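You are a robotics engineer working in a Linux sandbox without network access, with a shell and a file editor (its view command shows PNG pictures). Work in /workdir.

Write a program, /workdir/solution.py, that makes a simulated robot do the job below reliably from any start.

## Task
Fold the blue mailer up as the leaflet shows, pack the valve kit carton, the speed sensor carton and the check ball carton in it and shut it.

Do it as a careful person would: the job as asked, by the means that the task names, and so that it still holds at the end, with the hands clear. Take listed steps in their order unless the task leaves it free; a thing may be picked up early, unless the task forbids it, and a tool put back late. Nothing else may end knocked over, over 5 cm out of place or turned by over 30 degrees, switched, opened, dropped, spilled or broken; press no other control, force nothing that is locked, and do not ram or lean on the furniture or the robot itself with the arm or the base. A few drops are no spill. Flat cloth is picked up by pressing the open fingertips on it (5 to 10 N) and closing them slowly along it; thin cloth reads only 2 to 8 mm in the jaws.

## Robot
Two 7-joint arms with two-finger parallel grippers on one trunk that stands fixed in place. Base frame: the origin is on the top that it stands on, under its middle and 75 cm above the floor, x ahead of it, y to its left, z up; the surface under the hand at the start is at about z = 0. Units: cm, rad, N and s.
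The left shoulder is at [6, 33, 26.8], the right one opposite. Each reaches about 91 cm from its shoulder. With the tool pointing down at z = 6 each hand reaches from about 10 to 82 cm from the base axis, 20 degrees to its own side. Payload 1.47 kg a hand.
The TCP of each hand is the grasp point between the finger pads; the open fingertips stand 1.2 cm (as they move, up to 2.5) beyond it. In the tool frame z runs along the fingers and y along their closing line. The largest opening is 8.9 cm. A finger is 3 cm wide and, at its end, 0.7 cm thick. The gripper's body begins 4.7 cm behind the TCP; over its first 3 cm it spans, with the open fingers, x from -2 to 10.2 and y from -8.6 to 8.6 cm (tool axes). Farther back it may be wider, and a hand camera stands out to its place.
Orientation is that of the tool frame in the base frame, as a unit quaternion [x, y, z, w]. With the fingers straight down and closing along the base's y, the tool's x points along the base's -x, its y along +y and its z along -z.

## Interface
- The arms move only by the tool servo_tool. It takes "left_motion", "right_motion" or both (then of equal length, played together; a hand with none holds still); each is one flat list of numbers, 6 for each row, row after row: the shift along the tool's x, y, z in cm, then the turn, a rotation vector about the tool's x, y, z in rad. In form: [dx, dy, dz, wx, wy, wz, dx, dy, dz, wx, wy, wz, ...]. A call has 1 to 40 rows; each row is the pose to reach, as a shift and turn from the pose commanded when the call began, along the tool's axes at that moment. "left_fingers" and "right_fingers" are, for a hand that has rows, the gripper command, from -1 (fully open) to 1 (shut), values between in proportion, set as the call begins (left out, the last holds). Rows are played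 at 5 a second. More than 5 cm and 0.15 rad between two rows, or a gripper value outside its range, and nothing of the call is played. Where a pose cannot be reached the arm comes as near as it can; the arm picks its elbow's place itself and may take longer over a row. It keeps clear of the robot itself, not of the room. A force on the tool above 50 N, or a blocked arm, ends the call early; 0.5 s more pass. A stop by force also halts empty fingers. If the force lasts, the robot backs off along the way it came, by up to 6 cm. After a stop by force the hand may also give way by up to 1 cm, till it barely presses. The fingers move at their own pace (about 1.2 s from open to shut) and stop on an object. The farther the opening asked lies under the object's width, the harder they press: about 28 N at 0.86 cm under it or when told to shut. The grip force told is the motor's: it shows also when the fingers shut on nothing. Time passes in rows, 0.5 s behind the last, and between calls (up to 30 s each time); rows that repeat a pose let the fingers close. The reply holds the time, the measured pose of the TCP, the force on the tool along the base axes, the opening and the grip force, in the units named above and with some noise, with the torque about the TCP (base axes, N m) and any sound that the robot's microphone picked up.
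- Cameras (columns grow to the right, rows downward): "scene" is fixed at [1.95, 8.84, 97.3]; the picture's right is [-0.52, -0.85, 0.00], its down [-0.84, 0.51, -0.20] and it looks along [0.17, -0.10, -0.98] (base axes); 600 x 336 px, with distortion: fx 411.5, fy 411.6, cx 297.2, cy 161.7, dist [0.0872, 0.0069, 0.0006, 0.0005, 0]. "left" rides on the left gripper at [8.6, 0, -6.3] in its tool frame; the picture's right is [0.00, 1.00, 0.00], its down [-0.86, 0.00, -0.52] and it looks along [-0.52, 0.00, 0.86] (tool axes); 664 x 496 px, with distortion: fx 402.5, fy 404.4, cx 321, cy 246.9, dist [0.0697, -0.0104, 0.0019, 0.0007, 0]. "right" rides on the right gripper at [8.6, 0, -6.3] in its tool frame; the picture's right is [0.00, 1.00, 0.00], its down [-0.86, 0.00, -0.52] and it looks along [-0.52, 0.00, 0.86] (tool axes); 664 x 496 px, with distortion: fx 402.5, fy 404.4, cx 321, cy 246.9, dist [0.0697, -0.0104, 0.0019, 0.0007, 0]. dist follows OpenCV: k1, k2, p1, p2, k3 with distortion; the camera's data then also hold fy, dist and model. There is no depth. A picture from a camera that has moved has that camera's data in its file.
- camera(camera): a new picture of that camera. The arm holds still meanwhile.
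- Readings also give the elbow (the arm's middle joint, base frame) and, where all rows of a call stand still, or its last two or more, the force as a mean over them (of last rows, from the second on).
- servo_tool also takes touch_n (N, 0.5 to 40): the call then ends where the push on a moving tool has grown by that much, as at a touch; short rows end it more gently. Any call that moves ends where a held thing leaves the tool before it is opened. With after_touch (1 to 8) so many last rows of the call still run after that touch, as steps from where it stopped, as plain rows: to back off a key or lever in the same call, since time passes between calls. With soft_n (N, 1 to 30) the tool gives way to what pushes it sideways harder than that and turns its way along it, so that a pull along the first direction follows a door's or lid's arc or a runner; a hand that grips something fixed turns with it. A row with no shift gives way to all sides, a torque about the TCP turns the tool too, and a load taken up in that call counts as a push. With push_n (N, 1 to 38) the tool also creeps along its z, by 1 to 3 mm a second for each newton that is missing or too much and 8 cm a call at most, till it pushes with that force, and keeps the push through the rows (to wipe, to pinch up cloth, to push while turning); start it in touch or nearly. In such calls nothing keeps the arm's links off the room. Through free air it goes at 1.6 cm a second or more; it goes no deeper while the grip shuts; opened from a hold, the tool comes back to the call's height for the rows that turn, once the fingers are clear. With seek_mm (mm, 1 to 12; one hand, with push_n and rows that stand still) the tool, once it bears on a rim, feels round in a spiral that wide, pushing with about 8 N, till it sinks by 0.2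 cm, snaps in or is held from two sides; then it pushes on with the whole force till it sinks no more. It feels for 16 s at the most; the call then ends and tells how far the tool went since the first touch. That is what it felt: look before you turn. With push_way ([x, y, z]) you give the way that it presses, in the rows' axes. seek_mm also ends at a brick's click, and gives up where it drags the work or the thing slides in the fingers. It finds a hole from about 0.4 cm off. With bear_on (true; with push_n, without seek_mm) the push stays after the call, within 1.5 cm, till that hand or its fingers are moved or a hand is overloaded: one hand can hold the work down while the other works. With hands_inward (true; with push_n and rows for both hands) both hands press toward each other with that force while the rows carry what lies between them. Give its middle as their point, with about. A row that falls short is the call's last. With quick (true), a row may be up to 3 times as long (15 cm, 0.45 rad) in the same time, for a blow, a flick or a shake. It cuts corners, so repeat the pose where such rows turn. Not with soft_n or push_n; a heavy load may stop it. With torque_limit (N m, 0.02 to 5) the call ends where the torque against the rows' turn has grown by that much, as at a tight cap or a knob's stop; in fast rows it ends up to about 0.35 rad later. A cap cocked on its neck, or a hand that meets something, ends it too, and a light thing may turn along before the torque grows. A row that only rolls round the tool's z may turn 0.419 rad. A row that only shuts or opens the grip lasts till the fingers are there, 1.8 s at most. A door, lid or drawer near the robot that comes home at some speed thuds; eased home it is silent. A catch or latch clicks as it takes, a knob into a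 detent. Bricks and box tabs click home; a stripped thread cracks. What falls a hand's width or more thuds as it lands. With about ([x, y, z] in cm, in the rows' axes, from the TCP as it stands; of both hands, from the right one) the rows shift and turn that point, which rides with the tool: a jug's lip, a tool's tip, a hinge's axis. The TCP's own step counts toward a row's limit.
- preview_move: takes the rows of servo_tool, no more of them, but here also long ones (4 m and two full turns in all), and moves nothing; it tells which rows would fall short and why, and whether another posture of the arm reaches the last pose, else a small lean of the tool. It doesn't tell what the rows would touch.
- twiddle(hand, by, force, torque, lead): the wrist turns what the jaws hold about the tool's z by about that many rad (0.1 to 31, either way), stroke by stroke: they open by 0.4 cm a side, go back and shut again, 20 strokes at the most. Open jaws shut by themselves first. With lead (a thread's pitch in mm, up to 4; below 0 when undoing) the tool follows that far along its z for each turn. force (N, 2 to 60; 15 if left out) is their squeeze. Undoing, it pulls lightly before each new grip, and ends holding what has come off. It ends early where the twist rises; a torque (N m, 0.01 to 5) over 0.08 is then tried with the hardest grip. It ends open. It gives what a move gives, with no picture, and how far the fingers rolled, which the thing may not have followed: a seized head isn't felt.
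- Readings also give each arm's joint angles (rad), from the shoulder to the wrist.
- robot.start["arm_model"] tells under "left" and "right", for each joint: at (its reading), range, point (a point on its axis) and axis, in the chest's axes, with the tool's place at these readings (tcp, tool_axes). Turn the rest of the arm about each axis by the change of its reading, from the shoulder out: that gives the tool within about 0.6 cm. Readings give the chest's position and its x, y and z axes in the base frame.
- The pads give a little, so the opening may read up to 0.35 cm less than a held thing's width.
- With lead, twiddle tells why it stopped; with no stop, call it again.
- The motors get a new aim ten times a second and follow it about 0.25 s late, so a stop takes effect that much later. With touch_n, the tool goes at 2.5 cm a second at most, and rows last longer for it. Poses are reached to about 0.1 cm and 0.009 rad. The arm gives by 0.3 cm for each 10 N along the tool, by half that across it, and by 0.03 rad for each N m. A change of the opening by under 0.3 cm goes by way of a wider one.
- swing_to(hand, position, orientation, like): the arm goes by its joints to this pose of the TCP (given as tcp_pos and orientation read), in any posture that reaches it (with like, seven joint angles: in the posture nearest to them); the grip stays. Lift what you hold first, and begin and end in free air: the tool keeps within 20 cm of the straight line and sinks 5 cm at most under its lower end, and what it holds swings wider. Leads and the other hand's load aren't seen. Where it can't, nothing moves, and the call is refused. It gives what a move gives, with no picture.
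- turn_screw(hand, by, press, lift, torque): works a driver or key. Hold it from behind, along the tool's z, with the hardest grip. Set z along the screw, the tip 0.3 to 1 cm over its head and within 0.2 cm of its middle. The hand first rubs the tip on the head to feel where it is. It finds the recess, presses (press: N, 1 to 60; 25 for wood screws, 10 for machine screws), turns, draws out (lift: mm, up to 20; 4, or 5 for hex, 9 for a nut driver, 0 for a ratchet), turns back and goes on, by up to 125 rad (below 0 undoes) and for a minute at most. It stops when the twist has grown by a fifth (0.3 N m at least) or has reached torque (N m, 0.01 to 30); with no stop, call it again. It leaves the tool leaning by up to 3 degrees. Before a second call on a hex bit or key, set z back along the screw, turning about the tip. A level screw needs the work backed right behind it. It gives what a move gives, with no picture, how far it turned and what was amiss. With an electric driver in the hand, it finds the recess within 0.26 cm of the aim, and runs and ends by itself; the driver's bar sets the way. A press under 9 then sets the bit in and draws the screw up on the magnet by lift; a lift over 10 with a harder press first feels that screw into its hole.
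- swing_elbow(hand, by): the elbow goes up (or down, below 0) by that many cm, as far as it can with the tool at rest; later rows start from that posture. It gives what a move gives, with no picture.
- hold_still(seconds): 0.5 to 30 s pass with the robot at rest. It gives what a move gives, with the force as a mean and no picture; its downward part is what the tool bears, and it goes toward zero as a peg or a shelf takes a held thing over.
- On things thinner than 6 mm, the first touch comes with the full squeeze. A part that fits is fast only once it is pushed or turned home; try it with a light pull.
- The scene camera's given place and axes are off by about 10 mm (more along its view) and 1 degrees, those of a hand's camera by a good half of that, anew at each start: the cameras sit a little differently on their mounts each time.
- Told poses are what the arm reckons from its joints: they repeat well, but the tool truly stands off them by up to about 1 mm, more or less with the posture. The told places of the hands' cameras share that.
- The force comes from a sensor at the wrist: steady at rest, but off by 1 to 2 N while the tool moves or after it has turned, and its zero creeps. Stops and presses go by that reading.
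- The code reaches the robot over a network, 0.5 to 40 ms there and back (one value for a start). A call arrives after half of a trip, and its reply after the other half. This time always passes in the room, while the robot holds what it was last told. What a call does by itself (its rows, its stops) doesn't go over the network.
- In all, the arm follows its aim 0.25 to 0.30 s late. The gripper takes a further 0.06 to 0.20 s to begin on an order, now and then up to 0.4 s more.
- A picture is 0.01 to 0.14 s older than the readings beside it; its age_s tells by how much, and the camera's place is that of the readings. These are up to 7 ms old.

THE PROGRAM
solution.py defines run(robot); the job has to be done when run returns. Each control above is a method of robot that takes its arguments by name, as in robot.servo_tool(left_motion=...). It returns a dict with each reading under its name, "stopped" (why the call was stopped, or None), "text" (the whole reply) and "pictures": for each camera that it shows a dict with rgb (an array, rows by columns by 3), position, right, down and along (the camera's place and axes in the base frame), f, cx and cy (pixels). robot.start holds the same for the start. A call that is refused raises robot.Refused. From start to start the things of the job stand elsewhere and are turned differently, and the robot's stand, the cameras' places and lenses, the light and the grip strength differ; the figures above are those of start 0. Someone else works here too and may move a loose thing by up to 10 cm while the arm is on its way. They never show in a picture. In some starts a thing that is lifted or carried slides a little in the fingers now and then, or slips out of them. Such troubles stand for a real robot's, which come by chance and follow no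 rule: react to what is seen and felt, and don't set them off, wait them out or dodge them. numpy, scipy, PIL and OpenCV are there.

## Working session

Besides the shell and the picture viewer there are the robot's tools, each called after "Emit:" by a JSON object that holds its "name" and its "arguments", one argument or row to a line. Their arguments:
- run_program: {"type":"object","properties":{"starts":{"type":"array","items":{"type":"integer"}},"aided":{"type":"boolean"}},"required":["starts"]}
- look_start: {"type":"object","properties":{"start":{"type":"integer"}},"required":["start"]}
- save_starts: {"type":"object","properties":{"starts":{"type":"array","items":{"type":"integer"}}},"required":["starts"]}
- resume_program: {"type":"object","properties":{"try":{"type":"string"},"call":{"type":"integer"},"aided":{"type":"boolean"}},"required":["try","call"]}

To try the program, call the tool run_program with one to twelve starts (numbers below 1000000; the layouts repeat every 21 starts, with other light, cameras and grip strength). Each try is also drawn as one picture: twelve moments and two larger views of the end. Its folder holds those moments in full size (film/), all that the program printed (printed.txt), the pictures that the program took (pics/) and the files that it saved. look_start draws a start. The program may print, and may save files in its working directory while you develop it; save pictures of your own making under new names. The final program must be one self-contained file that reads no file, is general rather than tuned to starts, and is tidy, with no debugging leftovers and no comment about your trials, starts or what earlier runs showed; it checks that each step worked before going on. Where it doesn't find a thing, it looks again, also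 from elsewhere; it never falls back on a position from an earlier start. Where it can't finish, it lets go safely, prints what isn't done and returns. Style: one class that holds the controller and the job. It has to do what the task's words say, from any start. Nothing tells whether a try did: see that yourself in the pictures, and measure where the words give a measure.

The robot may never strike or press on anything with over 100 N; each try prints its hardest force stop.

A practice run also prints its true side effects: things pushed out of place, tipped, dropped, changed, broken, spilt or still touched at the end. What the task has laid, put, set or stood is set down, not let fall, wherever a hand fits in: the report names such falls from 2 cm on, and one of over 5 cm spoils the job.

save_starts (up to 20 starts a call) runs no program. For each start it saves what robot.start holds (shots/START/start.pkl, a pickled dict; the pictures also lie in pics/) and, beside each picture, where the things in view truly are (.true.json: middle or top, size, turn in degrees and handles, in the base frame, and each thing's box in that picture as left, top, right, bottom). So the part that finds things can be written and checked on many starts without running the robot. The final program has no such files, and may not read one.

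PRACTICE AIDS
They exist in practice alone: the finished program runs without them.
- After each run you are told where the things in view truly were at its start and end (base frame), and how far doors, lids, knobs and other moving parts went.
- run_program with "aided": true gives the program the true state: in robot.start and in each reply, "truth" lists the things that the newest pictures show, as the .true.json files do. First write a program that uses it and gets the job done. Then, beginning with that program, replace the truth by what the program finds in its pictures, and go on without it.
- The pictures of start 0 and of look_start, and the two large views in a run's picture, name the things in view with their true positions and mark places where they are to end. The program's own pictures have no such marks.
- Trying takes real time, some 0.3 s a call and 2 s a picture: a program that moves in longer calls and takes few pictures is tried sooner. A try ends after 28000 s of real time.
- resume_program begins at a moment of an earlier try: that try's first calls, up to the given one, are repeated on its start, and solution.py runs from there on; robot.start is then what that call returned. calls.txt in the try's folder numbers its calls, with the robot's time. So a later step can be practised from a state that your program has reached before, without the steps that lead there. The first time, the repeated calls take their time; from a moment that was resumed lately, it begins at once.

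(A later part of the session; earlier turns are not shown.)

```bash
cd /workdir && wc -l src/*.py && cat src/a_head.py && cat dev/wrap.py dev/inj2.py dev/b
```

```text
  150 src/a_head.py
  210 src/b_move.py
  345 src/c_see.py
  265 src/d_cartons.py
  618 src/e_fold.py
 1588 total
"""Fold the blue mailer, pack the three cartons in it and shut it.

Lengths are in cm and angles in degrees. The mailer's frame lies on the table under the
middle of its base, with u towards the lid, v to the left and z up.
"""
import itertools
import re

import cv2
import numpy as np
from scipy.optimize import least_squares
from scipy.spatial import cKDTree
from scipy.spatial.transform import Rotation

SIDE = {'left': 1, 'right': -1}
OTHER = {'left': 'right', 'right': 'left'}
SHOULDER = {'left': (6., 33.), 'right': (6., -33.)}
WIDE = 8.89                                     # largest opening of the fingers
HALF_CARD = .15
LEAFLET = 38.5                                  # the leaflet stands beyond this x and leans back
WORK_WIDTH = 29.5                               # the mailer is worked on within this y to either side
CARRY_HEIGHT = 3.6                              # a carried carton clears the others even if it has slid a little
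OVER_WALL = 9.3                                 # the same for the tray's wall
WING_ROOM = 6.9                                 # the lid's wings come down beyond this v
LID_GAP = 5.7                                   # opening of the fingers that hold lid and flap between them
LEVEL, ASLANT = .16, .45                        # how far off its shape a carton may look, lying level or aslant
GRASPS = 15                                     # how often the hands go for a carton before they give up
ATTEMPTS = 3                                    # how often a step is begun before the job is given up
CARTONS = {'valve kit': (7.2, 3.6, 1.7), 'speed sensor': (6.6, 3.8, 1.8), 'check ball': (4.8, 3.4, 1.6)}


def vec(*values):
    return np.array(values, float)


def turn(x, y, z):
    """Rotation matrix of a rotation vector in degrees."""
    return cv2.Rodrigues(np.radians(vec(x, y, z)))[0]


def polar(angle):
    return np.cos(np.radians(angle)), np.sin(np.radians(angle))


def bearing(x, y):
    return np.degrees(np.arctan2(y, x))


def wrap(angle):
    return (angle + 180) % 360 - 180


def tool(camera, lean=0., towards=0.):
    """Fingers down with the camera on the given bearing; the gripper's body leans towards another."""
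    c, s = polar(towards)
    return turn(-s * lean, c * lean, 0) @ turn(0, 0, camera) @ np.diag([1., -1., -1.])


def fingertip(gap):
    """The point between the fingertips in the tool frame: they swing forward as they shut."""
    return vec(0, 0, np.sqrt(5.5 ** 2 - (3.5465 - (WIDE - gap) / 2) ** 2) - 3.004)


def blank_panels():
    """Panels of the flat blank, parents first: parent, point on the crease, way outwards, outline."""
    def whole(half):
        return half + [(u, -v) for u, v in reversed(half)]

    ear = [(5.68, 9), (5.68, 14), (9.9, 14), (11.35, 11.55), (11.5, 9)]
    wing = [(11.85, 8.2), (12.15, 9.3), (12.9, 10.75), (14, 11.9), (15, 12.7),
            (16.35, 13.6), (19.55, 13.6), (21.5, 8.2)]
    panels = {
        'base': (None, (0, 0), (0, 0), whole([(-5.4, 9.3), (5.4, 9.3)])),
        'front': ('base', (-5.4, 0), (-1, 0), whole([(-5.4, 9.15), (-11.8, 9.15), (-11.8, 1.2), (-11.1, .6)])),
        'back': ('base', (5.4, 0), (1, 0), whole([(5.4, 9.15), (11.7, 9.15)])),
        'lid': ('back', (11.7, 0), (1, 0), whole([(11.7, 8.2), (22.16, 8.2)])),
        'flap': ('lid', (22.16, 0), (1, 0), whole([(22.16, 7.8), (25.8, 7.8), (26.8, 7.5), (27.5, 6.8), (27.83, 5.7)]))}
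    for side, s in SIDE.items():
        for name, parent, outline in (
                ('front ear', 'front', [(-u, v) for u, v in ear]),
                ('back ear', 'back', ear),
                ('wing', 'lid', wing),
                ('outer', 'base', [(-5.6, 9.3), (-5.6, 15.64), (5.6, 15.64), (5.6, 9.3)]),
                ('strip', side + ' outer', [(-5.2, 15.64), (-5.17, 16.32), (5.17, 16.32), (5.2, 15.64)]),
                ('inner', side + ' strip', [(-5.17, 16.32), (-4.88, 22.38), (4.88, 22.38), (5.17, 16.32)])):
            panels[f'{side} {name}'] = (parent, (0, s * outline[0][1]), (0, s), [(u, s * v) for u, v in outline])
    return panels


def blank_map(panels):
    """The flat blank at 1 mm a pixel, indexed by u and v: each pixel holds its panel's number, or -1."""
    labels = np.full((600, 600), -1, np.int32)
    for k, (_, _, _, outline) in enumerate(panels.values()):
        cv2.fillPoly(labels, [np.round(np.array(outline)[:, ::-1] * 10 + 300).astype(np.int32)], k)
    return labels


def blank_rim(panels):
    """Points along the cut edges and creases: panel, place, way outwards and whether it is a crease."""
    def on_crease(name, point):
        parent, crease, out, outline = panels[name]
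        along = np.array(outline) @ (out[1], -out[0])
        return (parent is not None and abs((point - crease) @ out) < .2
                and along.min() < point @ (out[1], -out[0]) < along.max())

    rim = []
    for k, (name, (_, _, _, outline)) in enumerate(panels.items()):
        corners = np.array(outline, float)
        sense = np.sign(cv2.contourArea(corners.astype(np.float32), oriented=True))
        children = [child for child in panels if panels[child][0] == name]
        for a, b in zip(corners, np.roll(corners, -1, 0)):
            length = np.linalg.norm(b - a)
            out = sense * vec(b[1] - a[1], a[0] - b[0], 0) / length
            count = max(1, round(length / .55))
            for point in a + np.outer(np.arange(count) + .5, b - a) / count:
                if not any(on_crease(child, point) for child in children):
                    rim.append((k, vec(*point, 0), out, on_crease(name, point)))
    return [np.array(column) for column in zip(*rim)]


PANELS = blank_panels()
PANEL_MAP = blank_map(PANELS)
RIM_PANEL, RIM_POINT, RIM_OUT, RIM_CREASE = blank_rim(PANELS)
CREASES = list(PANELS)[1:]
SIDEWAYS = {hand: tool(90 * s) for hand, s in SIDE.items()}     # fingers close along u, camera outwards
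FORWARD = tool(180, 6, 180)                                     # fingers close along v, camera off the lid
PACKING = tool(180, 8, 180)                                     # the same, leaning clear of the upright lid
# The left hand's x, y, z and camera bearing for looking the table over; the right hand mirrors them.
SURVEY = ((35, 24, 32, 0), (26, 17, 28, 90), (30, 36, 28, -70), (24, 14, 16, 20), (28, 16, 18, -150))
MOUNT = {hand: [f'{hand} camera {k}' for k in range(6)] for hand in SIDE}     # a camera's shift and turn


class MailerJob:
    """The two arms' controller, their cameras and the steps of the job. A step that fails raises RuntimeError."""

    def __init__(self, robot):
        self.robot = robot
        self.last = robot.start
        self.aim = {hand: self.pose(hand) for hand in SIDE}
        self.strained = set()                   # hands whose commanded pose is only known roughly, after a push
        self.holder = {}                        # the hand that holds the work down, with its height and force
        self.heard = ''                         # the sounds since this was last cleared
        # The mailer's place, the angle of each crease, and how each hand camera sits off its told place.
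        self.state = dict.fromkeys(['x', 'y', 'yaw', *CREASES, *MOUNT['left'], *MOUNT['right']], 0.)
        self.locked = set()                     # the panels of finished side walls
        self.cartons = {}                       # per name: place, bearing and size as it lies
        self.packed = []
        self.failed_grasps = []
        self.flap_grip = 0.                     # the v at which the left hand pinches the flap



# ---- dev wrapper
import json as _json, sys as _sys, time as _time, traceback as _tb
np.set_printoptions(precision=2, suppress=True, linewidth=220)
_log = open('log.txt', 'w')
def log(*a): print(*a, file=_log, flush=True)
def _short(n):
    n = n.replace('blue mailer ', '').replace('tuck ', '').replace('lid wing', 'wing').replace('wall top', 'strip').replace(' wall', '').replace(' carton', '')
    return n
class Spy:
    def __init__(s, robot): s.r = robot; s.start = robot.start; s.Refused = robot.Refused; s.n = 0; s.T = {}; s.job = None; s.fresh = []
    def __getattr__(s, name):
        f = getattr(s.r, name)
        def call(**kw):
            s.n += 1
            r = f(**kw)
            t = r.get('truth')
            if name == 'camera':
                s.fresh = []
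                if t:
                    t = t['things'] if isinstance(t, dict) else t
                    for x in t: s.T[_short(x['name'])] = x; s.fresh.append(_short(x['name']))
                _json.dump({'truth': t, 'state': {k: float(v) for k, v in s.job.state.items()}}, open('t%03d.json' % s.n, 'w'))
            elif name in ('servo_tool', 'swing_to'):
                fr = _sys._getframe(1); names = []
                while fr:
                    if fr.f_code.co_name not in ('play', 'go', 'by', 'run', '<module>') and 'self' in fr.f_locals and isinstance(fr.f_locals['self'], MailerJob): names.append('%s:%d' % (fr.f_code.co_name, fr.f_lineno))
                    fr = fr.f_back
                o, M = s.job.frame()
                for h in SIDE:
                    if h + '_motion' not in kw and kw.get('hand') != h:
                        if h + '_still pressing with' in r: log('      holder', h[0], vec(*r[h + '_tcp_pos']), 'F', vec(*r[h + '_ft_force']), 'g', r[h + '_finger_gap'], r[h + '_finger_force'], vec(*r[h + '_joint angles']))
                        continue
                    p = vec(*r[h + '_tcp_pos']); R = Rotation.from_quat(r[h + '_orientation']).as_matrix(); g = r[h + '_finger_gap']
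                    err = ''
                    if h + '_motion' in kw:
                        a, A = s.job.aim[h]; m = kw[h + '_motion'][-6:]; e = np.linalg.norm(a + A @ m[:3] - p)
                        er = np.degrees(np.linalg.norm(Rotation.from_matrix(R.T @ A @ Rotation.from_rotvec(m[3:]).as_matrix()).as_rotvec()))
                        if (e > .35 or er > 2) and not r['stopped'] and 'push_n' not in kw: err = 'ERR %.1f/%.0f J%s' % (e, er, vec(*r[h + '_joint angles']))
                    extra = [l[:160] for l in r['text'].split('\n') if not l.startswith(('stop', 't:', 'left_', 'right_', 'chest', 'left joints', 'right joints', 'truth'))]
                    log(' ', s.n, '<'.join(names[:2]), h[0], np.round(M.T @ (p + R @ fingertip(g) - o), 2), 'F', np.round(M.T @ vec(*r[h + '_ft_force']), 0), 'g', g, err,
                        ('J%s' % np.round(vec(*r[h + '_joint angles']), 1)) if names and names[0].startswith(('travel', 'settle', 'look')) else '',
                        (r['stopped'] or '').replace('the force on the tool changed by as much as', 'TOUCH')[:110], *extra)
            return r
        return call
_PIV = {'flap': (22.16, 0), 'lid': (11.7, 0), 'back': (5.4, 0), 'front': (-5.4, 0)}
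for _h, _s in SIDE.items():
    _PIV.update({_h + ' outer': (0, 9.3 * _s), _h + ' inner': (0, 16.32 * _s), _h + ' strip': (0, 15.64 * _s), _h + ' wing': (16.78, 8.2 * _s), _h + ' back ear': (8.62, 9 * _s), _h + ' front ear': (-8.62, 9 * _s)})
def _ab(n): return n.replace('left ', 'L').replace('right ', 'R').replace('front ear', 'fe').replace('back ear', 'be')
class Dev(MailerJob):
    scene = False
    def __init__(s, robot):
        spy = Spy(robot); spy.job = s; MailerJob.__init__(s, spy); s.fresh = set()
    def picture(s, hand):
        v = MailerJob.picture(s, hand); s.fresh |= set(s.robot.fresh); return v
    peek = ('fold_wings_and_flap', 'tuck_flap', 'press_lid', 'fold_first_side')
    def play(s, *a, **k):
        r = MailerJob.play(s, *a, **k); fr = _sys._getframe(1)
        while fr.f_code.co_name in ('play', 'go', 'by', 'trace', 'grip', 'pinch', 'lift', 'push'): fr = fr.f_back
        if fr.f_code.co_name in s.peek and s.robot.T:
            s.robot.camera(camera='scene'); T = s.robot.T
            b = T.get('blue mailer') if 'blue mailer' in s.robot.fresh else None
            log('      ~', b and (b['centre'], b['yaw']), ', '.join('%s %.0f' % (_ab(n), T[n]['now']) for n in s.robot.fresh if n in ('lid', 'flap', 'back', 'front', 'left wing', 'right wing')))
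        return r
    def report(s, tag, views, ok):
        T = s.robot.T; st = s.state; e = []; a = []; seen = s.support(views, st)
        if s.scene and T: s.robot.r.camera  # noqa
        for n in list(PANELS)[1:]:
            t = T.get(n) if n in s.fresh else None
            if t and n in ('front', 'back') or t and n.endswith('outer') or t and not st['back']:
                e.append(s.local(s.place(st, [list(PANELS).index(n)], vec(*_PIV[n], 0)[None])[0]) - s.local(vec(*t['pivot'])))
            if st[n] or (t and abs(t['now']) > 3): a.append('%s %.0f%s%s' % (_ab(n), st[n], '/%.0f' % t['now'] if t else '', '' if seen.get(n, 0) > 3 else '?'))
        log('*', s.robot.n, tag, 'OK' if ok else 'FAILED', s.agreement(views, st).sum(1).astype(int), vec(st['x'], st['y'], st['yaw']), 'err', np.mean(e, 0)[:2] if e else '', ', '.join(a)); s.fresh = set()
    def locate(s, views, creases):
        ok = MailerJob.locate(s, views, creases); s.report('locate', views, ok); return ok
    def calibrate(s, views):
        ok = MailerJob.calibrate(s, views); s.report('calibrate %s' % vec(*(s.state[n] for h in SIDE for n in MOUNT[h])), views, ok); return ok
    def note_cartons(s, views, *a):
        r = MailerJob.note_cartons(s, views, *a); T = s.robot.T
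        log('*', s.robot.n, 'cartons', *['%s %s %.0f m%.2f%s %s' % (n[:5], c['place'], c['yaw'], c['misfit'], ' SIDE' * int(c['size'][2] > 2), 'e%.1f z%.1f' % (np.linalg.norm(c['place'] - T[n]['centre'][:2]), T[n]['centre'][2]) if n in T else '') for n, c in s.cartons.items() if n in r]); return r
    def steps(s):
        def wrapped(k, name, f):
            def g():
                log('=====', k, name, 'call', s.robot.n, 't', s.last['t'], _time.strftime('%T'))
                pickle.dump({k: getattr(s, k) for k in ('state', 'cartons', 'packed', 'aim', 'locked')} | {'n': s.robot.n + s.n0}, open('step%02d.pkl' % k, 'wb'))
                try: f()
                except BaseException as e: log('!!!!!', repr(e), _tb.format_exc() if not type(e) is RuntimeError else ''); raise
            return name, g
        return [wrapped(k, *x) for k, x in enumerate(MailerJob.steps(s))][s.first:s.stop]
    first, stop, n0 = 0, None, 0
import pickle
import os
def ticket():
    for k in range(100):
        try: os.mkdir('/workdir/tmp/ticket/%d' % k); return k
        except FileExistsError: pass
PLAN = [{1: 20, 6: 7, 13: 8}, {2: 6, 7: 10, 13: 14}, {2: 12, 8: 4, 13: 20}, {4: 4, 8: 9, 13: 25}, {4: 6, 8: 14, 14: 3}, {5: 2, 8: 18, 14: 6},
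        {5: 3, 9: 4, 14: 9}, {6: 9, 9: 9, 10: 14}, {7: 5, 9: 11, 11: 3}, {12: 8, 13: 29}, {1: 27, 8: 23}, {6: 3, 9: 16}]
class Inj(Dev):
    peek = ()
    left = None; index = -1
    def attempt(s, name, step):
        s.index += 1; s.left = s.plan.get(s.index)
        return Dev.attempt(s, name, step)
    def play(s, *a, **k):
        r = Dev.play(s, *a, **k)
        if s.left is not None:
            s.left -= 1; f = _sys._getframe(1); names = []
            while f: names.append(f.f_code.co_name); f = f.f_back
            if s.left <= 0 and 'transport' not in names and 'pinch' not in names and names.count('play') < 2:
                s.left = None; log('INJECT in', [n for n in names[:5] if n not in ('go', 'by', 'play')]); raise RuntimeError('INJECT')
        return r
    def trace(s, hand, points, *a, **k):
        points = list(points)
        if s.k == 9 and not s.missed and points[0] == (.05, 9, 9):
            s.missed = True; points = [(.8, 9, 9), (.8, 9, 1.9)]; log('INJECT ear miss')
        return Dev.trace(s, hand, points, *a, **k)
def run(robot):
    j = Inj(robot); j.k = ticket() % 12; j.plan = PLAN[j.k]; j.missed = False; log('TICKET', j.k, j.plan)
    j.run(); log('end', j.last['t'], _time.strftime('%T'))
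#!/bin/bash
# dev/b            -> final solution.py ; dev/b dev [file] -> with logging wrapper and run() from file/stdin
cd /workdir
if [ -z "$1" ]; then cat src/*.py > solution.py; else cat src/*.py dev/wrap.py > solution.py; if [ -n "$2" ]; then cat $2 >> solution.py; else cat >> solution.py; fi; fi
python3 -m py_compile solution.py
```

```bash
cd /workdir && cat src/e_fold.py
```

```text
    # ---------------------------------------------------------------- the flat blank

    def survey(self):
        """Find the blank and the cartons, from as many places as it takes."""
        for hand in self.outermost_first():
            self.settle_posture(hand)
        views, found = [], False
        for x, y, z, camera in SURVEY * 2:
            self.travel_both({hand: (vec(x, y * s, z), tool(camera * s)) for hand, s in SIDE.items()}, gap=0)
            views += [self.picture(hand) for hand in SIDE]
            if len(views) > 2:
                found = found or self.calibrate(views[-4:])
                if found and self.note_cartons(views, LEVEL if len(views) < 12 else ASLANT) == set(CARTONS):
                    return
        raise RuntimeError('the mailer or a carton is not to be found')

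    def clear_table(self):
        for _ in range(7):
            if not self.in_the_way():
                return
            self.park(self.in_the_way()[0])
        raise RuntimeError('a carton stays in the way')

    def carry_blank(self, x, y):
        """Slide the blank, held by its flap's two edges between the hands, to where its end can be worked on."""
        def both(v, z):
            return {hand: self.at((24.2, s * v, z), SIDEWAYS[hand]) for hand, s in SIDE.items()}

        def move(v, z, step):
            self.play({hand: self.path(hand, [pose], step) for hand, pose in both(v, z).items()})

        self.travel_both({hand: (point - (4, 0, 0), axes) for hand, (point, axes) in both(13, 17).items()}, gap=0)
        if not self.locate([self.picture(hand) for hand in SIDE], {}):
            raise RuntimeError('the blank is not to be found')
        move(10.6, 6, 3)
        move(10.6, .6, 2)
        for hand in SIDE:
            self.by(hand, 0, 0, -1.2, step=.08, touch_n=2)
            self.lift(hand, .13)
        self.play({hand: self.path(hand, [self.moved(hand, (0, -1.55 * s, 0))], .3) for hand, s in SIDE.items()})
        grips = {hand: self.local(self.aim[hand][0]) for hand in SIDE}
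        paths = {hand: [] for hand in SIDE}
        start = vec(self.state['x'], self.state['y'], self.state['yaw'])
        drawn_back = vec(min(x, start[0]), *start[1:])
        for a, b in ((start, drawn_back), (drawn_back, vec(x, y, 0))):
            for place in np.linspace(a, b, int(np.linalg.norm((b - a) * (1, 1, .5)) + 2))[1:]:
                frame = turn(0, 0, place[2])
                for hand in SIDE:
                    paths[hand].append((vec(*place[:2], 0) + frame @ grips[hand], frame @ SIDEWAYS[hand]))
        try:
            self.play(paths)
        except RuntimeError as trouble:
            print(f'The blank was not slid all the way: {trouble}')
        left, right = self.aim['left'][0], self.aim['right'][0]
        yaw = bearing(*(left - right)[:2]) - 90
        centre = (left + right)[:2] / 2 - 24.2 * vec(*polar(yaw))
        self.state.update(x=centre[0], y=centre[1], yaw=yaw)
        move(10.4, .4, 1)
        move(12, 14, 3)

    def lay_out_blank(self):
        """Bring the blank to its working place and calibrate the cameras on it there."""
        for _ in range(3):
            self.clear_table()
            self.carry_blank(8, 5)
            views = []
            for x, z, camera in ((24, 17, -150), (28, 20, 0), (24, 19, 90)):
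                self.travel_both({hand: (vec(x, 5 + 13 * s, z), tool(camera * s)) for hand, s in SIDE.items()})
                views += [self.picture(hand) for hand in SIDE]
            if not self.calibrate(views) and not self.locate(views[-2:], {}):
                self.survey()
            self.note_cartons(views)
            off = vec(self.state['x'] - 8, self.state['y'] - 5, self.state['yaw'])
            if all(abs(off) < (1.2, 2.5, 5)):
                self.clear_table()
                return
        raise RuntimeError('the blank could not be brought to its working place')

    def raise_flap(self):
        """Lift the flap by its edge with the left hand's outer pad: a flat flap first part of the way, after
        which it stays up enough to get under it. Returns whether the edge stayed on the pad."""
        axes, length, flat = tool(90, 2.5, 0), 5.6, self.state['flap'] < 6
        self.go('left', *(self.at((28.4, 4.2, z), axes, WIDE, 1) for z in (8, .9)), gap=WIDE)
        self.lift('left', -1.5, step=.15, touch_n=2)
        if flat:
            self.push('left', 9, (-1, 0, 0), 6)
        else:
            self.by('left', -.8, 0, 0)
        (start, turned), frame = self.aim['left'], self.frame()[1]

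        def pad(u, z):
            return start + frame @ vec(u, 0, z), turned

        def edge(angle, rest, press):
            (c, s), (c0, s0) = polar(angle), polar(rest)
            return pad((length - press) * c - length * c0, max(0, (length - press) * min(s, .84) - length * s0))

        if flat:
            angles = (1.5, 3, *range(5, 24, 2), 26, 29, 32, 36)
            self.go('left', *(edge(angle, 0, np.interp(angle, (0, 4, 36), (0, .22, .5))) for angle in angles))
            if self.load('left') < 4:
                return False
            self.go('left', pad(-.2, 3.3), pad(1, 3.3), pad(1, 1.5), pad(1, .4), step=3)
        self.go('left', pad(.4, .05), *(edge(angle, 7, .4) for angle in (7, 9, 12, 16, 20, 25, *range(30, 90, 6), 88)))
        return True

    def take_flap(self):
        """Raise the flap while the right hand holds the lid down, and pinch it upright."""
        for _ in range(6):
            for hand, point in (('right', (15.5, -9, 14)), ('left', (21, 12, 14))):
                self.travel(hand, self.at(point, SIDEWAYS[hand]))
                self.unwind(hand)
            self.look('left', creases={'flap': (0, 60)})
            self.hold_down('right', (15.5, -2.6), tool(-90, 23, -90), 8, 26, .4)
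            held = self.raise_flap()
            if held:
                self.trace('left', [(17.86, 4.2, 3), (17.86, 4.2, 2.5)], SIDEWAYS['left'], WIDE)
                closing = [(22.2 - gap / 2, 4.2, 1.3) for gap in (8, 6.5, 5, 3.5, 2, .5, 0)]
                self.trace('left', closing, SIDEWAYS['left'], gap=0)
                held = self.pinch('left', high=.9)
            self.go('right', self.moved('right', (0, 0, 1.5)), self.moved('right', (0, -3, 6)))
            if held:
                self.state['flap'] = 89.
                return
            self.grip('left', WIDE)
            self.lift('left', 9)
            self.state['flap'] = 10.
        raise RuntimeError('the flap could not be lifted')

    def swing_lid(self, angles, base_angles=None):
        """Swing the flap in the left hand about the back wall's crease; with base_angles the base rises too."""
        v = self.local(self.aim['left'][0])[1] if not self.state['back'] else self.flap_grip
        self.flap_grip, poses = v, []
        for angle, base in zip(angles, base_angles or itertools.repeat(0)):
            axes = tool(90, np.interp(angle + base, (70, 115), (0, 15)), 180)
            u, z = 10.8 * vec(*polar(base)) + 16.85 * vec(*polar(angle + base))
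            poses.append(self.at(vec(u - 5.4, v, z + HALF_CARD) - 1.15 * axes[:, 2], axes))
        self.go('left', *poses)
        self.state.update(back=angle - 1, lid=2., flap=88 - angle)

    def break_creases(self):
        """With the flap in hand, bend the back wall's crease, and the front wall's by lifting the base off it."""
        def bend_back_wall(angles):
            self.hold_down('right', (3, -20.3), tool(-90, 12, 0), 0, 15)
            self.swing_lid(angles)
            self.lift('right', 6)

        if self.gap('left') > 1:
            raise RuntimeError('the flap is no longer in hand')
        right = SIDEWAYS['right']
        self.slide('left', 16, 4)
        self.look('right', (8, -12, 15), right)
        bend_back_wall([*range(5, 96, 5), *range(90, 44, -7)])
        self.slide('left', 25, 0)
        self.look('right', (-3, -16, 15), right)
        self.hold_down('right', (-8.4, -6), right, 0, 15)
        for bases in ([*range(5, 61, 5), *range(55, 29, -5)], range(25, -1, -5)):
            self.swing_lid([48 - base / 3 for base in bases], bases)
            if bases[-1]:
                self.lift('right', 8)
        self.state['front'] = 26.
        self.look('right', (-3, -16, 15), right, {'front': (0, 40)})
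        if self.state['front'] < 14:
            raise RuntimeError('the front wall stays flat')
        self.slide('left', 24.6, 1)
        self.look('right')
        bend_back_wall([*range(55, 134, 6), *range(126, 59, -6)])
        self.slide('left', 23.6, 2, 12)     # turned, so that the right arm need not fold up to hold it
        self.hold_side_panel()
        self.grip('left', 4, 3)
        self.lift('left', 7)
        self.state.update(back=56., flap=5., lid=1.)

    # ---------------------------------------------------------------- the tray

    def hold_side_panel(self):
        """Hold the blank down with the right hand's fingers far apart, so that it cannot turn."""
        if not self.holder:
            self.look('right', (-3, -16, 15), SIDEWAYS['right'])
            self.hold_down('right', (0, -20.3), SIDEWAYS['right'], 8, 26)

    def fold_front_wall(self):
        """Plough the front wall up and far over, so that it springs back to upright."""
        def wall(angle):
            (c, s), radius = polar(angle), np.interp(angle, (60, 100), (6.4, 5.8))
            height = min(radius * s - HALF_CARD * c, 6.4 * s - np.interp(angle, (50, 80, 110), (1.7, 1.2, 0)))
            return -6.9 - radius * c - HALF_CARD * s, -5, HALF_CARD + max(height, .5)

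        axes = tool(0)
        self.hold_side_panel()
        self.trace('left', [(4, 10, 26), (-2, 15, 19)], SIDEWAYS['left'], step=3, gap=0)
        self.look('left', creases={'front': (10, 90), 'back': (40, 70)})
        for _ in range(3):
            self.go('left', self.at((-10, 3, 21), tool(45)), self.at((-12, -5, 16), axes), step=3)
            self.trace('left', [(-13.9, -5, 8), (-13.9, -5, wall(20)[2])], axes, step=3)
            self.trace('left', map(wall, range(20, 138, 6)), axes)
            self.trace('left', map(wall, np.arange(138, 175, 1.2)), axes, touch_n=33)
            self.by('left', -.6, 0, 1.6)
            self.trace('left', [*map(wall, range(130, 79, -10)), (-9, -5, 12)], axes)
            self.state.update({'front': 89., 'left front ear': -27., 'right front ear': -27.})
            self.go('left', self.at((-7, 4, 19), tool(45)), step=3)
            self.look('left', (-2, 15, 19), SIDEWAYS['left'],
                      {'front': (20, 100), 'left front ear': (-50, 0), 'right front ear': (-50, 0)})
            if self.state['front'] > 74:
                return
        raise RuntimeError('the front wall does not stay up')

    def fold_back_wall(self):
        """Push lid and back wall far over, so that the wall springs back to upright."""
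        def wall(angle, radius, lean):
            c, s = polar(angle)
            point = 6.1 + radius * c + HALF_CARD * s, -5, HALF_CARD + radius * s - HALF_CARD * c
            return self.at(point, tool(90, lean, 0))

        self.hold_side_panel()
        for tries_left in (2, 1, 0):
            self.trace('left', [(3, 10, 25), (20.3, -5, 25), (20.3, -5, 16.5)], tool(90, 5, 0), step=3, gap=0)
            self.go('left', wall(54, 20.5, 10), wall(68, 19, 15), wall(85, 18, 15), wall(100, 17, 15),
                    wall(115, 16, 10), wall(130, 15, 5), wall(130, 10, 5), wall(130, 5.8, 5), wall(137, 5.8, 0))
            self.go('left', *(wall(angle, 5.8, 0) for angle in np.arange(138, 175, 1.2)), touch_n=33)
            self.by('left', .6, 0, 1.6)
            self.go('left', wall(132, 5.8, 5), wall(130, 15, 10), wall(115, 16, 15), wall(100, 17, 15),
                    wall(80, 18, 15), self.at((10, 1, 26), tool(90, 10, 0)), self.at((2, 14, 26), SIDEWAYS['left']))
            self.state.update({'back': 83., 'front': 85., 'left back ear': -13., 'right back ear': -13.})
            self.look('left', (-1, 17, 19), SIDEWAYS['left'],
                      {'back': (50, 100), 'left back ear': (-40, 0), 'right back ear': (-40, 0)})
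            if self.state['back'] > 72 and (self.state['lid'] < 8 or not tries_left):
                self.lift('right', 11)
                return
        raise RuntimeError('the back wall does not stay up')

    def take_front_wall(self, hand):
        """Pinch the front wall near the hand's own end, to hold and move the mailer by."""
        s, opening = SIDE[hand], 3.5 if self.packed else 4.5
        for _ in range(3):
            self.look(hand, (-3, 13 * s, 15), SIDEWAYS[hand])
            self.trace(hand, [(-5.7, 6.3 * s, 11), (-5.7, 6.3 * s, 7.5)], SIDEWAYS[hand], gap=opening, step=3)
            if self.trace(hand, [(-5.45, 6.3 * s, 2.5)], SIDEWAYS[hand], step=.5, touch_n=6):
                self.lift(hand, .4)
            if self.tip_height(hand) < 4.5 and self.pinch(hand):
                self.state['front'] = 90.
                return
            self.let_go(hand)
        raise RuntimeError('the front wall could not be gripped')

    def let_go(self, hand, outwards=0.):
        self.grip(hand, 3, 3)
        self.by(hand, -outwards, 0, 9)

    def fold_ear(self, hand, end, far):
        """Sweep an ear inwards with the shut fingers, to the angle far. end is 1 at the back, -1 at the front."""
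        s = SIDE[hand]
        axes, height = (tool(90 * s, 34, 108 * s), 2.6) if end > 0 else (SIDEWAYS[hand], 3.2)

        def corner(u, v, z, axes=axes):
            return self.at(vec(u * end, v * s, z) + 1.5 * axes[:, 0], axes)

        def ear(angle):
            (c, n), radius = polar(angle), np.interp(angle, (0, 60, 110), (3.2, 3.6, 4.2))
            u = 5.4 - radius * n + HALF_CARD * c + .7 * np.clip(2 * c, -1, 1)
            return corner(u, 9 + radius * c + HALF_CARD * n, height)

        if end > 0:
            way_in = [corner(8, 19, 10, SIDEWAYS[hand]), corner(10.5, 16, 5, tool(90 * s, 17, 85 * s)),
                      corner(10.5, 14, 3, tool(90 * s, 34, 95 * s))]
            way_out = [corner(1.5, 15, 5, tool(90 * s, 30, 85 * s)), corner(0, 18, 7, tool(90 * s, 15, 70 * s))]
        else:
            way_in, way_out = [corner(10.5, 11.6, 9)], [corner(1.5, 17, 9)]
        self.go(hand, *way_in, corner(10.5, 11.6, height), gap=0, step=3)
        self.go(hand, *map(ear, (*range(0, far, 10), far)), step=1)
        self.go(hand, ear(110), ear(90), corner(1.5, 13, 3.5), *way_out)

    def fold_ears(self, hand):
        """Fold the two ears on the hand's side while the other hand holds the front wall."""
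        s, holder = SIDE[hand], OTHER[hand]
        if hand == 'right':
            self.let_go(hand)
        self.trace(hand, [(-2, 20 * s, 15)], SIDEWAYS[hand], step=3, gap=0)
        self.take_front_wall(holder)
        self.slide(holder, 25, -5 * s)
        self.look(hand, (-1, 17 * s, 14), SIDEWAYS[hand])
        for end, name, far in ((1, hand + ' back ear', 156), (-1, hand + ' front ear', 152)):
            for more in (0, 4, 8):
                self.fold_ear(hand, end, far + more)
< truncated lines 285-324 >
...tate.update({hand + ' outer': 88., hand + ' strip': 6., hand + ' inner': 6.})

    def tuck_side(self, hand):
        """Fold the inner wall over the ears and down, squeeze it home and press its tabs into their slots."""
        def at(out, z, gap=5.8):
            return self.side_pose(hand, out, z, gap)

        def over(angle):
            (c, s), (c2, s2) = polar(angle), polar(angle / 2)
            return at(10 - .68 * s2 - 4.6 * s + HALF_CARD * c, 6.5 + .68 * c2 + 4.6 * c + HALF_CARD * s)

        self.go(hand, *map(over, range(10, 91, 10)))
        self.go(hand, at(4.6, 6), at(4.4, 5.3), at(4.3, 4.5), step=.5)
        self.go(hand, at(5.05, 4.5, 4.3), gap=4.3)
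        self.heard = ''
        for presses in (((0, 10), (0, 20)), ((2.2, 22), (-2.2, 22)), ((0, 28),)):
            self.grip(hand, 4.3, 2)
            self.go(hand, at(5.2, 2.6, 4.3), at(6, 1.5, 4.3), at(6.85, 1.2, 4.3), step=.5)
            self.go(hand, at(8.5, 1.2, 1), gap=0)
            self.pinch(hand)
            self.grip(hand, 3)
            self.go(hand, at(7.5, 8, 3))
            self.grip(hand, 0, 3)
            for u, force in presses:
                self.trace(hand, [(u, 8.9 * SIDE[hand], 7.4)], FORWARD)
                self.lift(hand, -1.8, step=.2, touch_n=force)
                self.lift(hand, 1.5)
                if self.heard.count('click') > 1:
                    angles = {'outer': 90., 'strip': 82., 'inner': 98., 'front ear': 90., 'back ear': 90.}
                    self.state.update({f'{hand} {name}': angle for name, angle in angles.items()})
                    self.locked.update(f'{hand} {name}' for name in angles)
                    return
            self.go(hand, at(5.6, 8.5, 4.3), gap=4.3)
            self.grip(hand, 4.3, 2)
            self.go(hand, at(5.6, 5, 4.3), step=.5)
        raise RuntimeError(f'the tabs of the {hand} side wall did not click home')

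    def fold_first_side(self):
        """The right side. Its inner wall only fits between front and back wall if both stand just short of upright."""
        if self.gap('left') > 1:
            self.take_front_wall('left')
        self.raise_side('right')
        self.grip('left', 2.5, 3)       # a new grip lets the mailer settle flat
        self.lift('left', .1)
        self.pinch('left')
        self.look_at_side('right', {'back': (60, 92)})
        front = np.clip(self.state['back'] + 1.5, 70, 77)
        self.pivot('left', (-5.4, 0, HALF_CARD), (0, -1, 0), np.linspace(0, 90 - front, 6)[1:])
        self.let_go('left', 1.5)
        self.state['front'] = front
        self.trace('left', [(-1, 16, 17)], SIDEWAYS['left'], step=3)
        self.travel('left', self.at((0, 16, 17), FORWARD))
        self.look('left', (-2, 9, 14), FORWARD)
        self.trace('left', [(.05, 9, 9), (.05, 9, 1.9)], FORWARD, gap=5)
        if not self.pinch('left', high=.8):
            raise RuntimeError('the left ears could not be gripped')
        self.look('right')
        self.plough_side('right')
        # Pressed down, the two ears in the left hand pull their walls upright.
        height = self.tip_height('left') - 5 * np.radians(87.5 - front)
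        for _ in range(2):      # the arm gives under the load
            self.lift('left', height - self.tip_height('left'), step=.15)
        self.state.update({'front': 87., 'back': 85., 'left front ear': 88., 'left back ear': 88.})
        self.locate([self.picture(hand) for hand in SIDE], {'front': (70, 92)})
        if self.state['front'] < 80:
            self.state['right outer'] = 35.
            raise RuntimeError('the front wall did not come upright')
        self.tuck_side('right')

    def take_side_wall(self, hand, height):
        """Pinch a finished side wall, to hold and move the mailer by."""
        for _ in range(3):
            self.go(hand, self.side_pose(hand, 7, 9, 4), gap=4)
            if not self.go(hand, self.side_pose(hand, 7, height, 4), step=.5, touch_n=8) and self.pinch(hand, .7, 1.25):
                return
            self.let_go(hand)
            self.look(hand, (-2, 9 * SIDE[hand], 14), FORWARD)
        raise RuntimeError(f'the {hand} side wall could not be gripped')

    def fold_second_side(self):
        """The left side, with the right hand holding the finished wall."""
        self.take_side_wall('right', 3)
        self.let_go('left')
        if 'left inner' not in self.locked:
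            self.state.update({'left front ear': 78., 'left back ear': 74.})
            self.raise_side('left')
            self.look_at_side('left', {})
            self.plough_side('left')
            self.tuck_side('left')
        self.go('left', self.at((0, 12, 13), FORWARD), self.at((1, 24, 18), tool(180)), step=3)
        self.slide('right', 25, 0)
        self.let_go('right')
        self.look('right', (-2, -2, 14), PACKING)
        self.go('right', self.at((-2, -14, 14), PACKING), self.at((1.5, -22, 17), tool(180)), step=3)

    # ---------------------------------------------------------------- the lid

    def on_lid(self, u):
        """Where the lid's middle line is now, as u and z, at this u of the flat blank."""
        return self.local(self.place(self.state, [list(PANELS).index('lid')], vec(u, 0, 0)[None])[0])[::2]

    def fold_wing(self, hand, waiting, rows):
        """Fold a wing over from the side while the other hand holds the tray. That hand then goes through the points
        in waiting, and the wing is squeezed flat on the lid for so many rows. The hand keeps hold."""
        s, holder = SIDE[hand], OTHER[hand]
        axes = tool(90 * s, 60, 90 * s)

        def at(u, v, gap=6.):
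            return self.at((self.on_lid(17.3)[0] + u + gap / 2, s * (v + .75), 11), axes, gap)

        def wing(angle):
            c, n = polar(angle)
            return at(HALF_CARD * c - 3.2 * n + .35 + .35 * np.clip(4 * c, -1, 1), 8.2 + 3.2 * c + HALF_CARD * n)

        for _ in range(4):
            creases = {hand + ' wing': (0, 100)} if self.state[hand + ' wing'] else {'lid': (-6, 18)}
            self.take_front_wall(holder)
            self.slide(holder, 25, 0)
            self.trace(hand, [(-2, 17 * s, 20)], SIDEWAYS[hand], gap=0, step=3)
            self.look(hand, (-2, 13 * s, 20), SIDEWAYS[hand], creases)
            self.trace(hand, [(-1, 20 * s, 20), (6, 22 * s, 16)], SIDEWAYS[hand], gap=6, step=3)
            self.go(hand, at(2.2, 16), at(2.2, 11.4))
            self.state.update(back=91., lid=np.clip(self.state['lid'] + 2, 2, 8))     # the sweep takes up their play
            self.go(hand, *map(wing, range(0, 91, 10)))
            self.state[hand + ' wing'] = 50.
            self.go(hand, *map(wing, (100, 110, 120)), at(-2.8, 5), step=.5)
            self.play({hand: [at(-2.4, 4.9, 2.6)] * 3}, {hand: 2.6})
            self.let_go(holder)
            self.trace(holder, waiting, SIDEWAYS[holder], 4.6, gap=4.6, step=3)
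            self.play({hand: [at(-.45, 4.8, .6)] * rows}, {hand: 0})
            if .5 < self.gap(hand) < 1.1:
                self.state.update({hand + ' wing': 96., 'lid': self.state['lid'] - 2})
                return
            self.leave_wing(hand)
            self.trace(holder, waiting[::-1], SIDEWAYS[holder], 4.6, step=3)
            self.state[hand + ' wing'] = 20.
        raise RuntimeError(f'the {hand} wing could not be folded')

    def leave_wing(self, hand):
        s = SIDE[hand]
        self.grip(hand, 6)
        self.go(hand, self.moved(hand, (-.5, 3 * s, 0)), self.moved(hand, (-1.5, 11 * s, 0)),
                self.at((0, 21 * s, 17), SIDEWAYS[hand]))

    def fold_wings_and_flap(self):
        """Fold both wings; then, while the right hand still holds its wing and the lid, the flap.
        The longer a wing is squeezed, the less it springs back: it is to end just past square."""
        def flap(angle):
            c, s = polar(angle)
            u = self.on_lid(20)[0] + 2.65 - 3.8 * s + HALF_CARD * c + .35 * np.clip(4 * c, -1, 1)
            return u, 0, 16.9 + 3.8 * c + HALF_CARD * s

        self.travel_both({hand: self.at((0, 20 * s, 18), SIDEWAYS[hand]) for hand, s in SIDE.items()})
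        if self.state['left wing'] < 85:
            self.fold_wing('left', [(-3, -17, 14)], 9)
            self.leave_wing('left')
        self.fold_wing('right', [(-4, 8, 25), (10.5, 0, 25), (10.5, 0, 20.8)], 3)
        self.trace('left', map(flap, np.linspace(0, 105, 6)), SIDEWAYS['left'], 4.6, step=3)
        self.leave_wing('right')
        self.state.update(flap=100., lid=8.)
        self.look('right', (0, -22, 19), SIDEWAYS['right'], {'lid': (0, 20)})

    def lid_angle(self):
        """How far the lid has come down from upright."""
        return self.state['lid'] + self.state['back'] - 90

    def on_lid_and_flap(self, angle, lean, gap=LID_GAP, flap=None):
        """The left hand's pose with one fingertip on the lid and the other bending the flap to a given angle."""
        behind = 5.1
        if flap:
            c, s = polar(angle - lean)
            behind = gap * s + (gap * c - .3) * np.tan(np.radians(flap - 90)) - HALF_CARD
        (c, s), radius = polar(angle), 10.46 - behind
        crease = np.interp(angle, (0, 20), (5.7, 5.35))
        point = crease - radius * s + HALF_CARD * c, 0, 6.45 + radius * c + HALF_CARD * s
        return self.at(point, tool(90, lean, 180), gap, 1)

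    def tuck_flap(self, in_hand):
        """Bring the lid down with the flap held bent, till the flap's edge is inside the front wall.
        Returns whether lid and flap kept their place in the fingers."""
        lid = self.on_lid_and_flap
        if in_hand:
            self.go('left', *(lid(angle, 0, 4.6, 106) for angle in range(5, 36, 5)), step=1)
            self.go('left', *(lid(angle, 0, flap=110) for angle in (35, 35, 40)), gap=LID_GAP)
        else:
            angle = min(self.lid_angle(), 44)
            poses = [lid(angle, 0, flap=flap) for flap in np.linspace(max(self.state['flap'], 55), 110, 8)]
            self.go('left', (poses[0][0] + (0, 0, 6), poses[0][1]), gap=LID_GAP, step=3)
            self.go('left', *poses, step=1)
        self.go('left', lid(44, 0, flap=115), step=.5)
        caught = self.go('left', *(lid(angle, angle - 45, flap=115) for angle in range(45, 64, 3)), step=.5, touch_n=7)
        return not caught and self.gap('left') < LID_GAP + .35

    def press_lid(self):
        """Push the lid down the rest of the way. Returns whether it came to lie on the walls."""
        poses = [self.on_lid_and_flap(angle, lean) for angle, lean in ((67, 13), (72, 7), (80, 0), (86, -8))]
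        if self.tip_height('left') > 12:
            self.go('left', (poses[0][0] + (0, 0, 5), poses[0][1]), gap=LID_GAP, step=3)
        self.go('left', *poses, step=.5)
        for force in (8, 25):
            if self.lift('left', -1.5, step=.2, touch_n=force) and self.tip_height('left') < 7.1:
                return True
        return False

    def shut_lid(self):
        def look_at_lid():
            self.look('left', (-3, 11, 21), SIDEWAYS['left'], {'lid': (0, 92), 'flap': (30, 110)})

        if self.tip_height('left') > 18:
            look_at_lid()
        for _ in range(5):
            self.go('right', self.at((0, -14, 14), tool(-90, 16, -90), 6), step=3)
            self.hold_down('right', (0, -10.35), tool(-90, 16, -90), 6, 15, 5.9)
            if self.lid_angle() > 65 or self.tuck_flap(in_hand=self.tip_height('left') < 18):
                home = self.press_lid()
                self.state.update(lid=90., flap=89., back=90.)
            else:
                home = False
                self.grip('left', WIDE)
                self.state.update(lid=28., flap=63., back=90.)
            self.go('left', self.moved('left', (0, 0, 3)), self.moved('left', (0, 2, 13)))
            self.go('right', self.moved('right', (0, 0, 2)), self.at((0, -22, 17), SIDEWAYS['right']))
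            look_at_lid()
            if home and self.lid_angle() > 80:
                return
        raise RuntimeError('the lid does not go right down or does not stay there')

    # ---------------------------------------------------------------- the job

    def steps(self):
        return [
            ('find the things', self.survey),
            ('lay the blank out', self.lay_out_blank),
            ('lift the flap', self.take_flap),
            ('break the creases', self.break_creases),
            ('fold the front wall', self.fold_front_wall),
            ('fold the back wall', self.fold_back_wall),
            ('fold the left ears', lambda: self.fold_ears('left')),
            ('fold the right ears', lambda: self.fold_ears('right')),
            ('fold the right side wall', self.fold_first_side),
            ('fold the left side wall', self.fold_second_side),
            ('pack the valve kit carton', lambda: self.pack('valve kit', 5.1)),
            ('pack the speed sensor carton', lambda: self.pack('speed sensor', -4.9)),
            ('pack the check ball carton', lambda: self.pack('check ball', .15)),
            ('fold the wings and the flap', self.fold_wings_and_flap),
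            ('shut the lid', self.shut_lid)]

    def withdraw(self):
        """Let go of everything and take the hands clear, first back along their fingers and then up."""
        self.holder = {}
        for hand in ('right', 'left'):
            self.aim[hand] = point, axes = self.pose(hand)
            if self.gap(hand) < 7.5:
                self.grip(hand, max(3., self.gap(hand) + 1))
            back = point - 9 * axes[:, 2] * (point[2] < 20)
            self.go(hand, (back, axes), (vec(*back[:2], max(back[2], 28)), axes))

    def regroup(self, poses):
        """After a setback, set the arms right, look the mailer over and bring the hands back above these poses."""
        self.withdraw()
        for hand in self.outermost_first():
            self.swing_home(hand)
            self.stand_by(hand)
        self.locate([self.picture(hand) for hand in SIDE], {})
        for hand, (point, axes) in poses.items():
            self.travel(hand, (vec(*point[:2], 28), axes))

    def attempt(self, name, step):
        """Do a step, beginning it anew after a setback. Returns whether it is done."""
        poses = dict(self.aim)
        for setbacks in range(ATTEMPTS):
            try:
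                if setbacks:
                    self.regroup(poses)
                step()
                return True
            except Exception as trouble:
                print(f'Setback in the step "{name}": {trouble}')
        return False

    def run(self):
        steps = self.steps()
        while steps and self.attempt(*steps[0]):
            steps.pop(0)
        if steps:
            print(f'Not done: {", ".join(name for name, _ in steps)}.')
        for _ in range(ATTEMPTS):
            try:
                return self.withdraw()
            except (RuntimeError, self.robot.Refused) as trouble:
                print(f'The hands are not clear yet: {trouble}')


def run(robot):
    MailerJob(robot).run()
```

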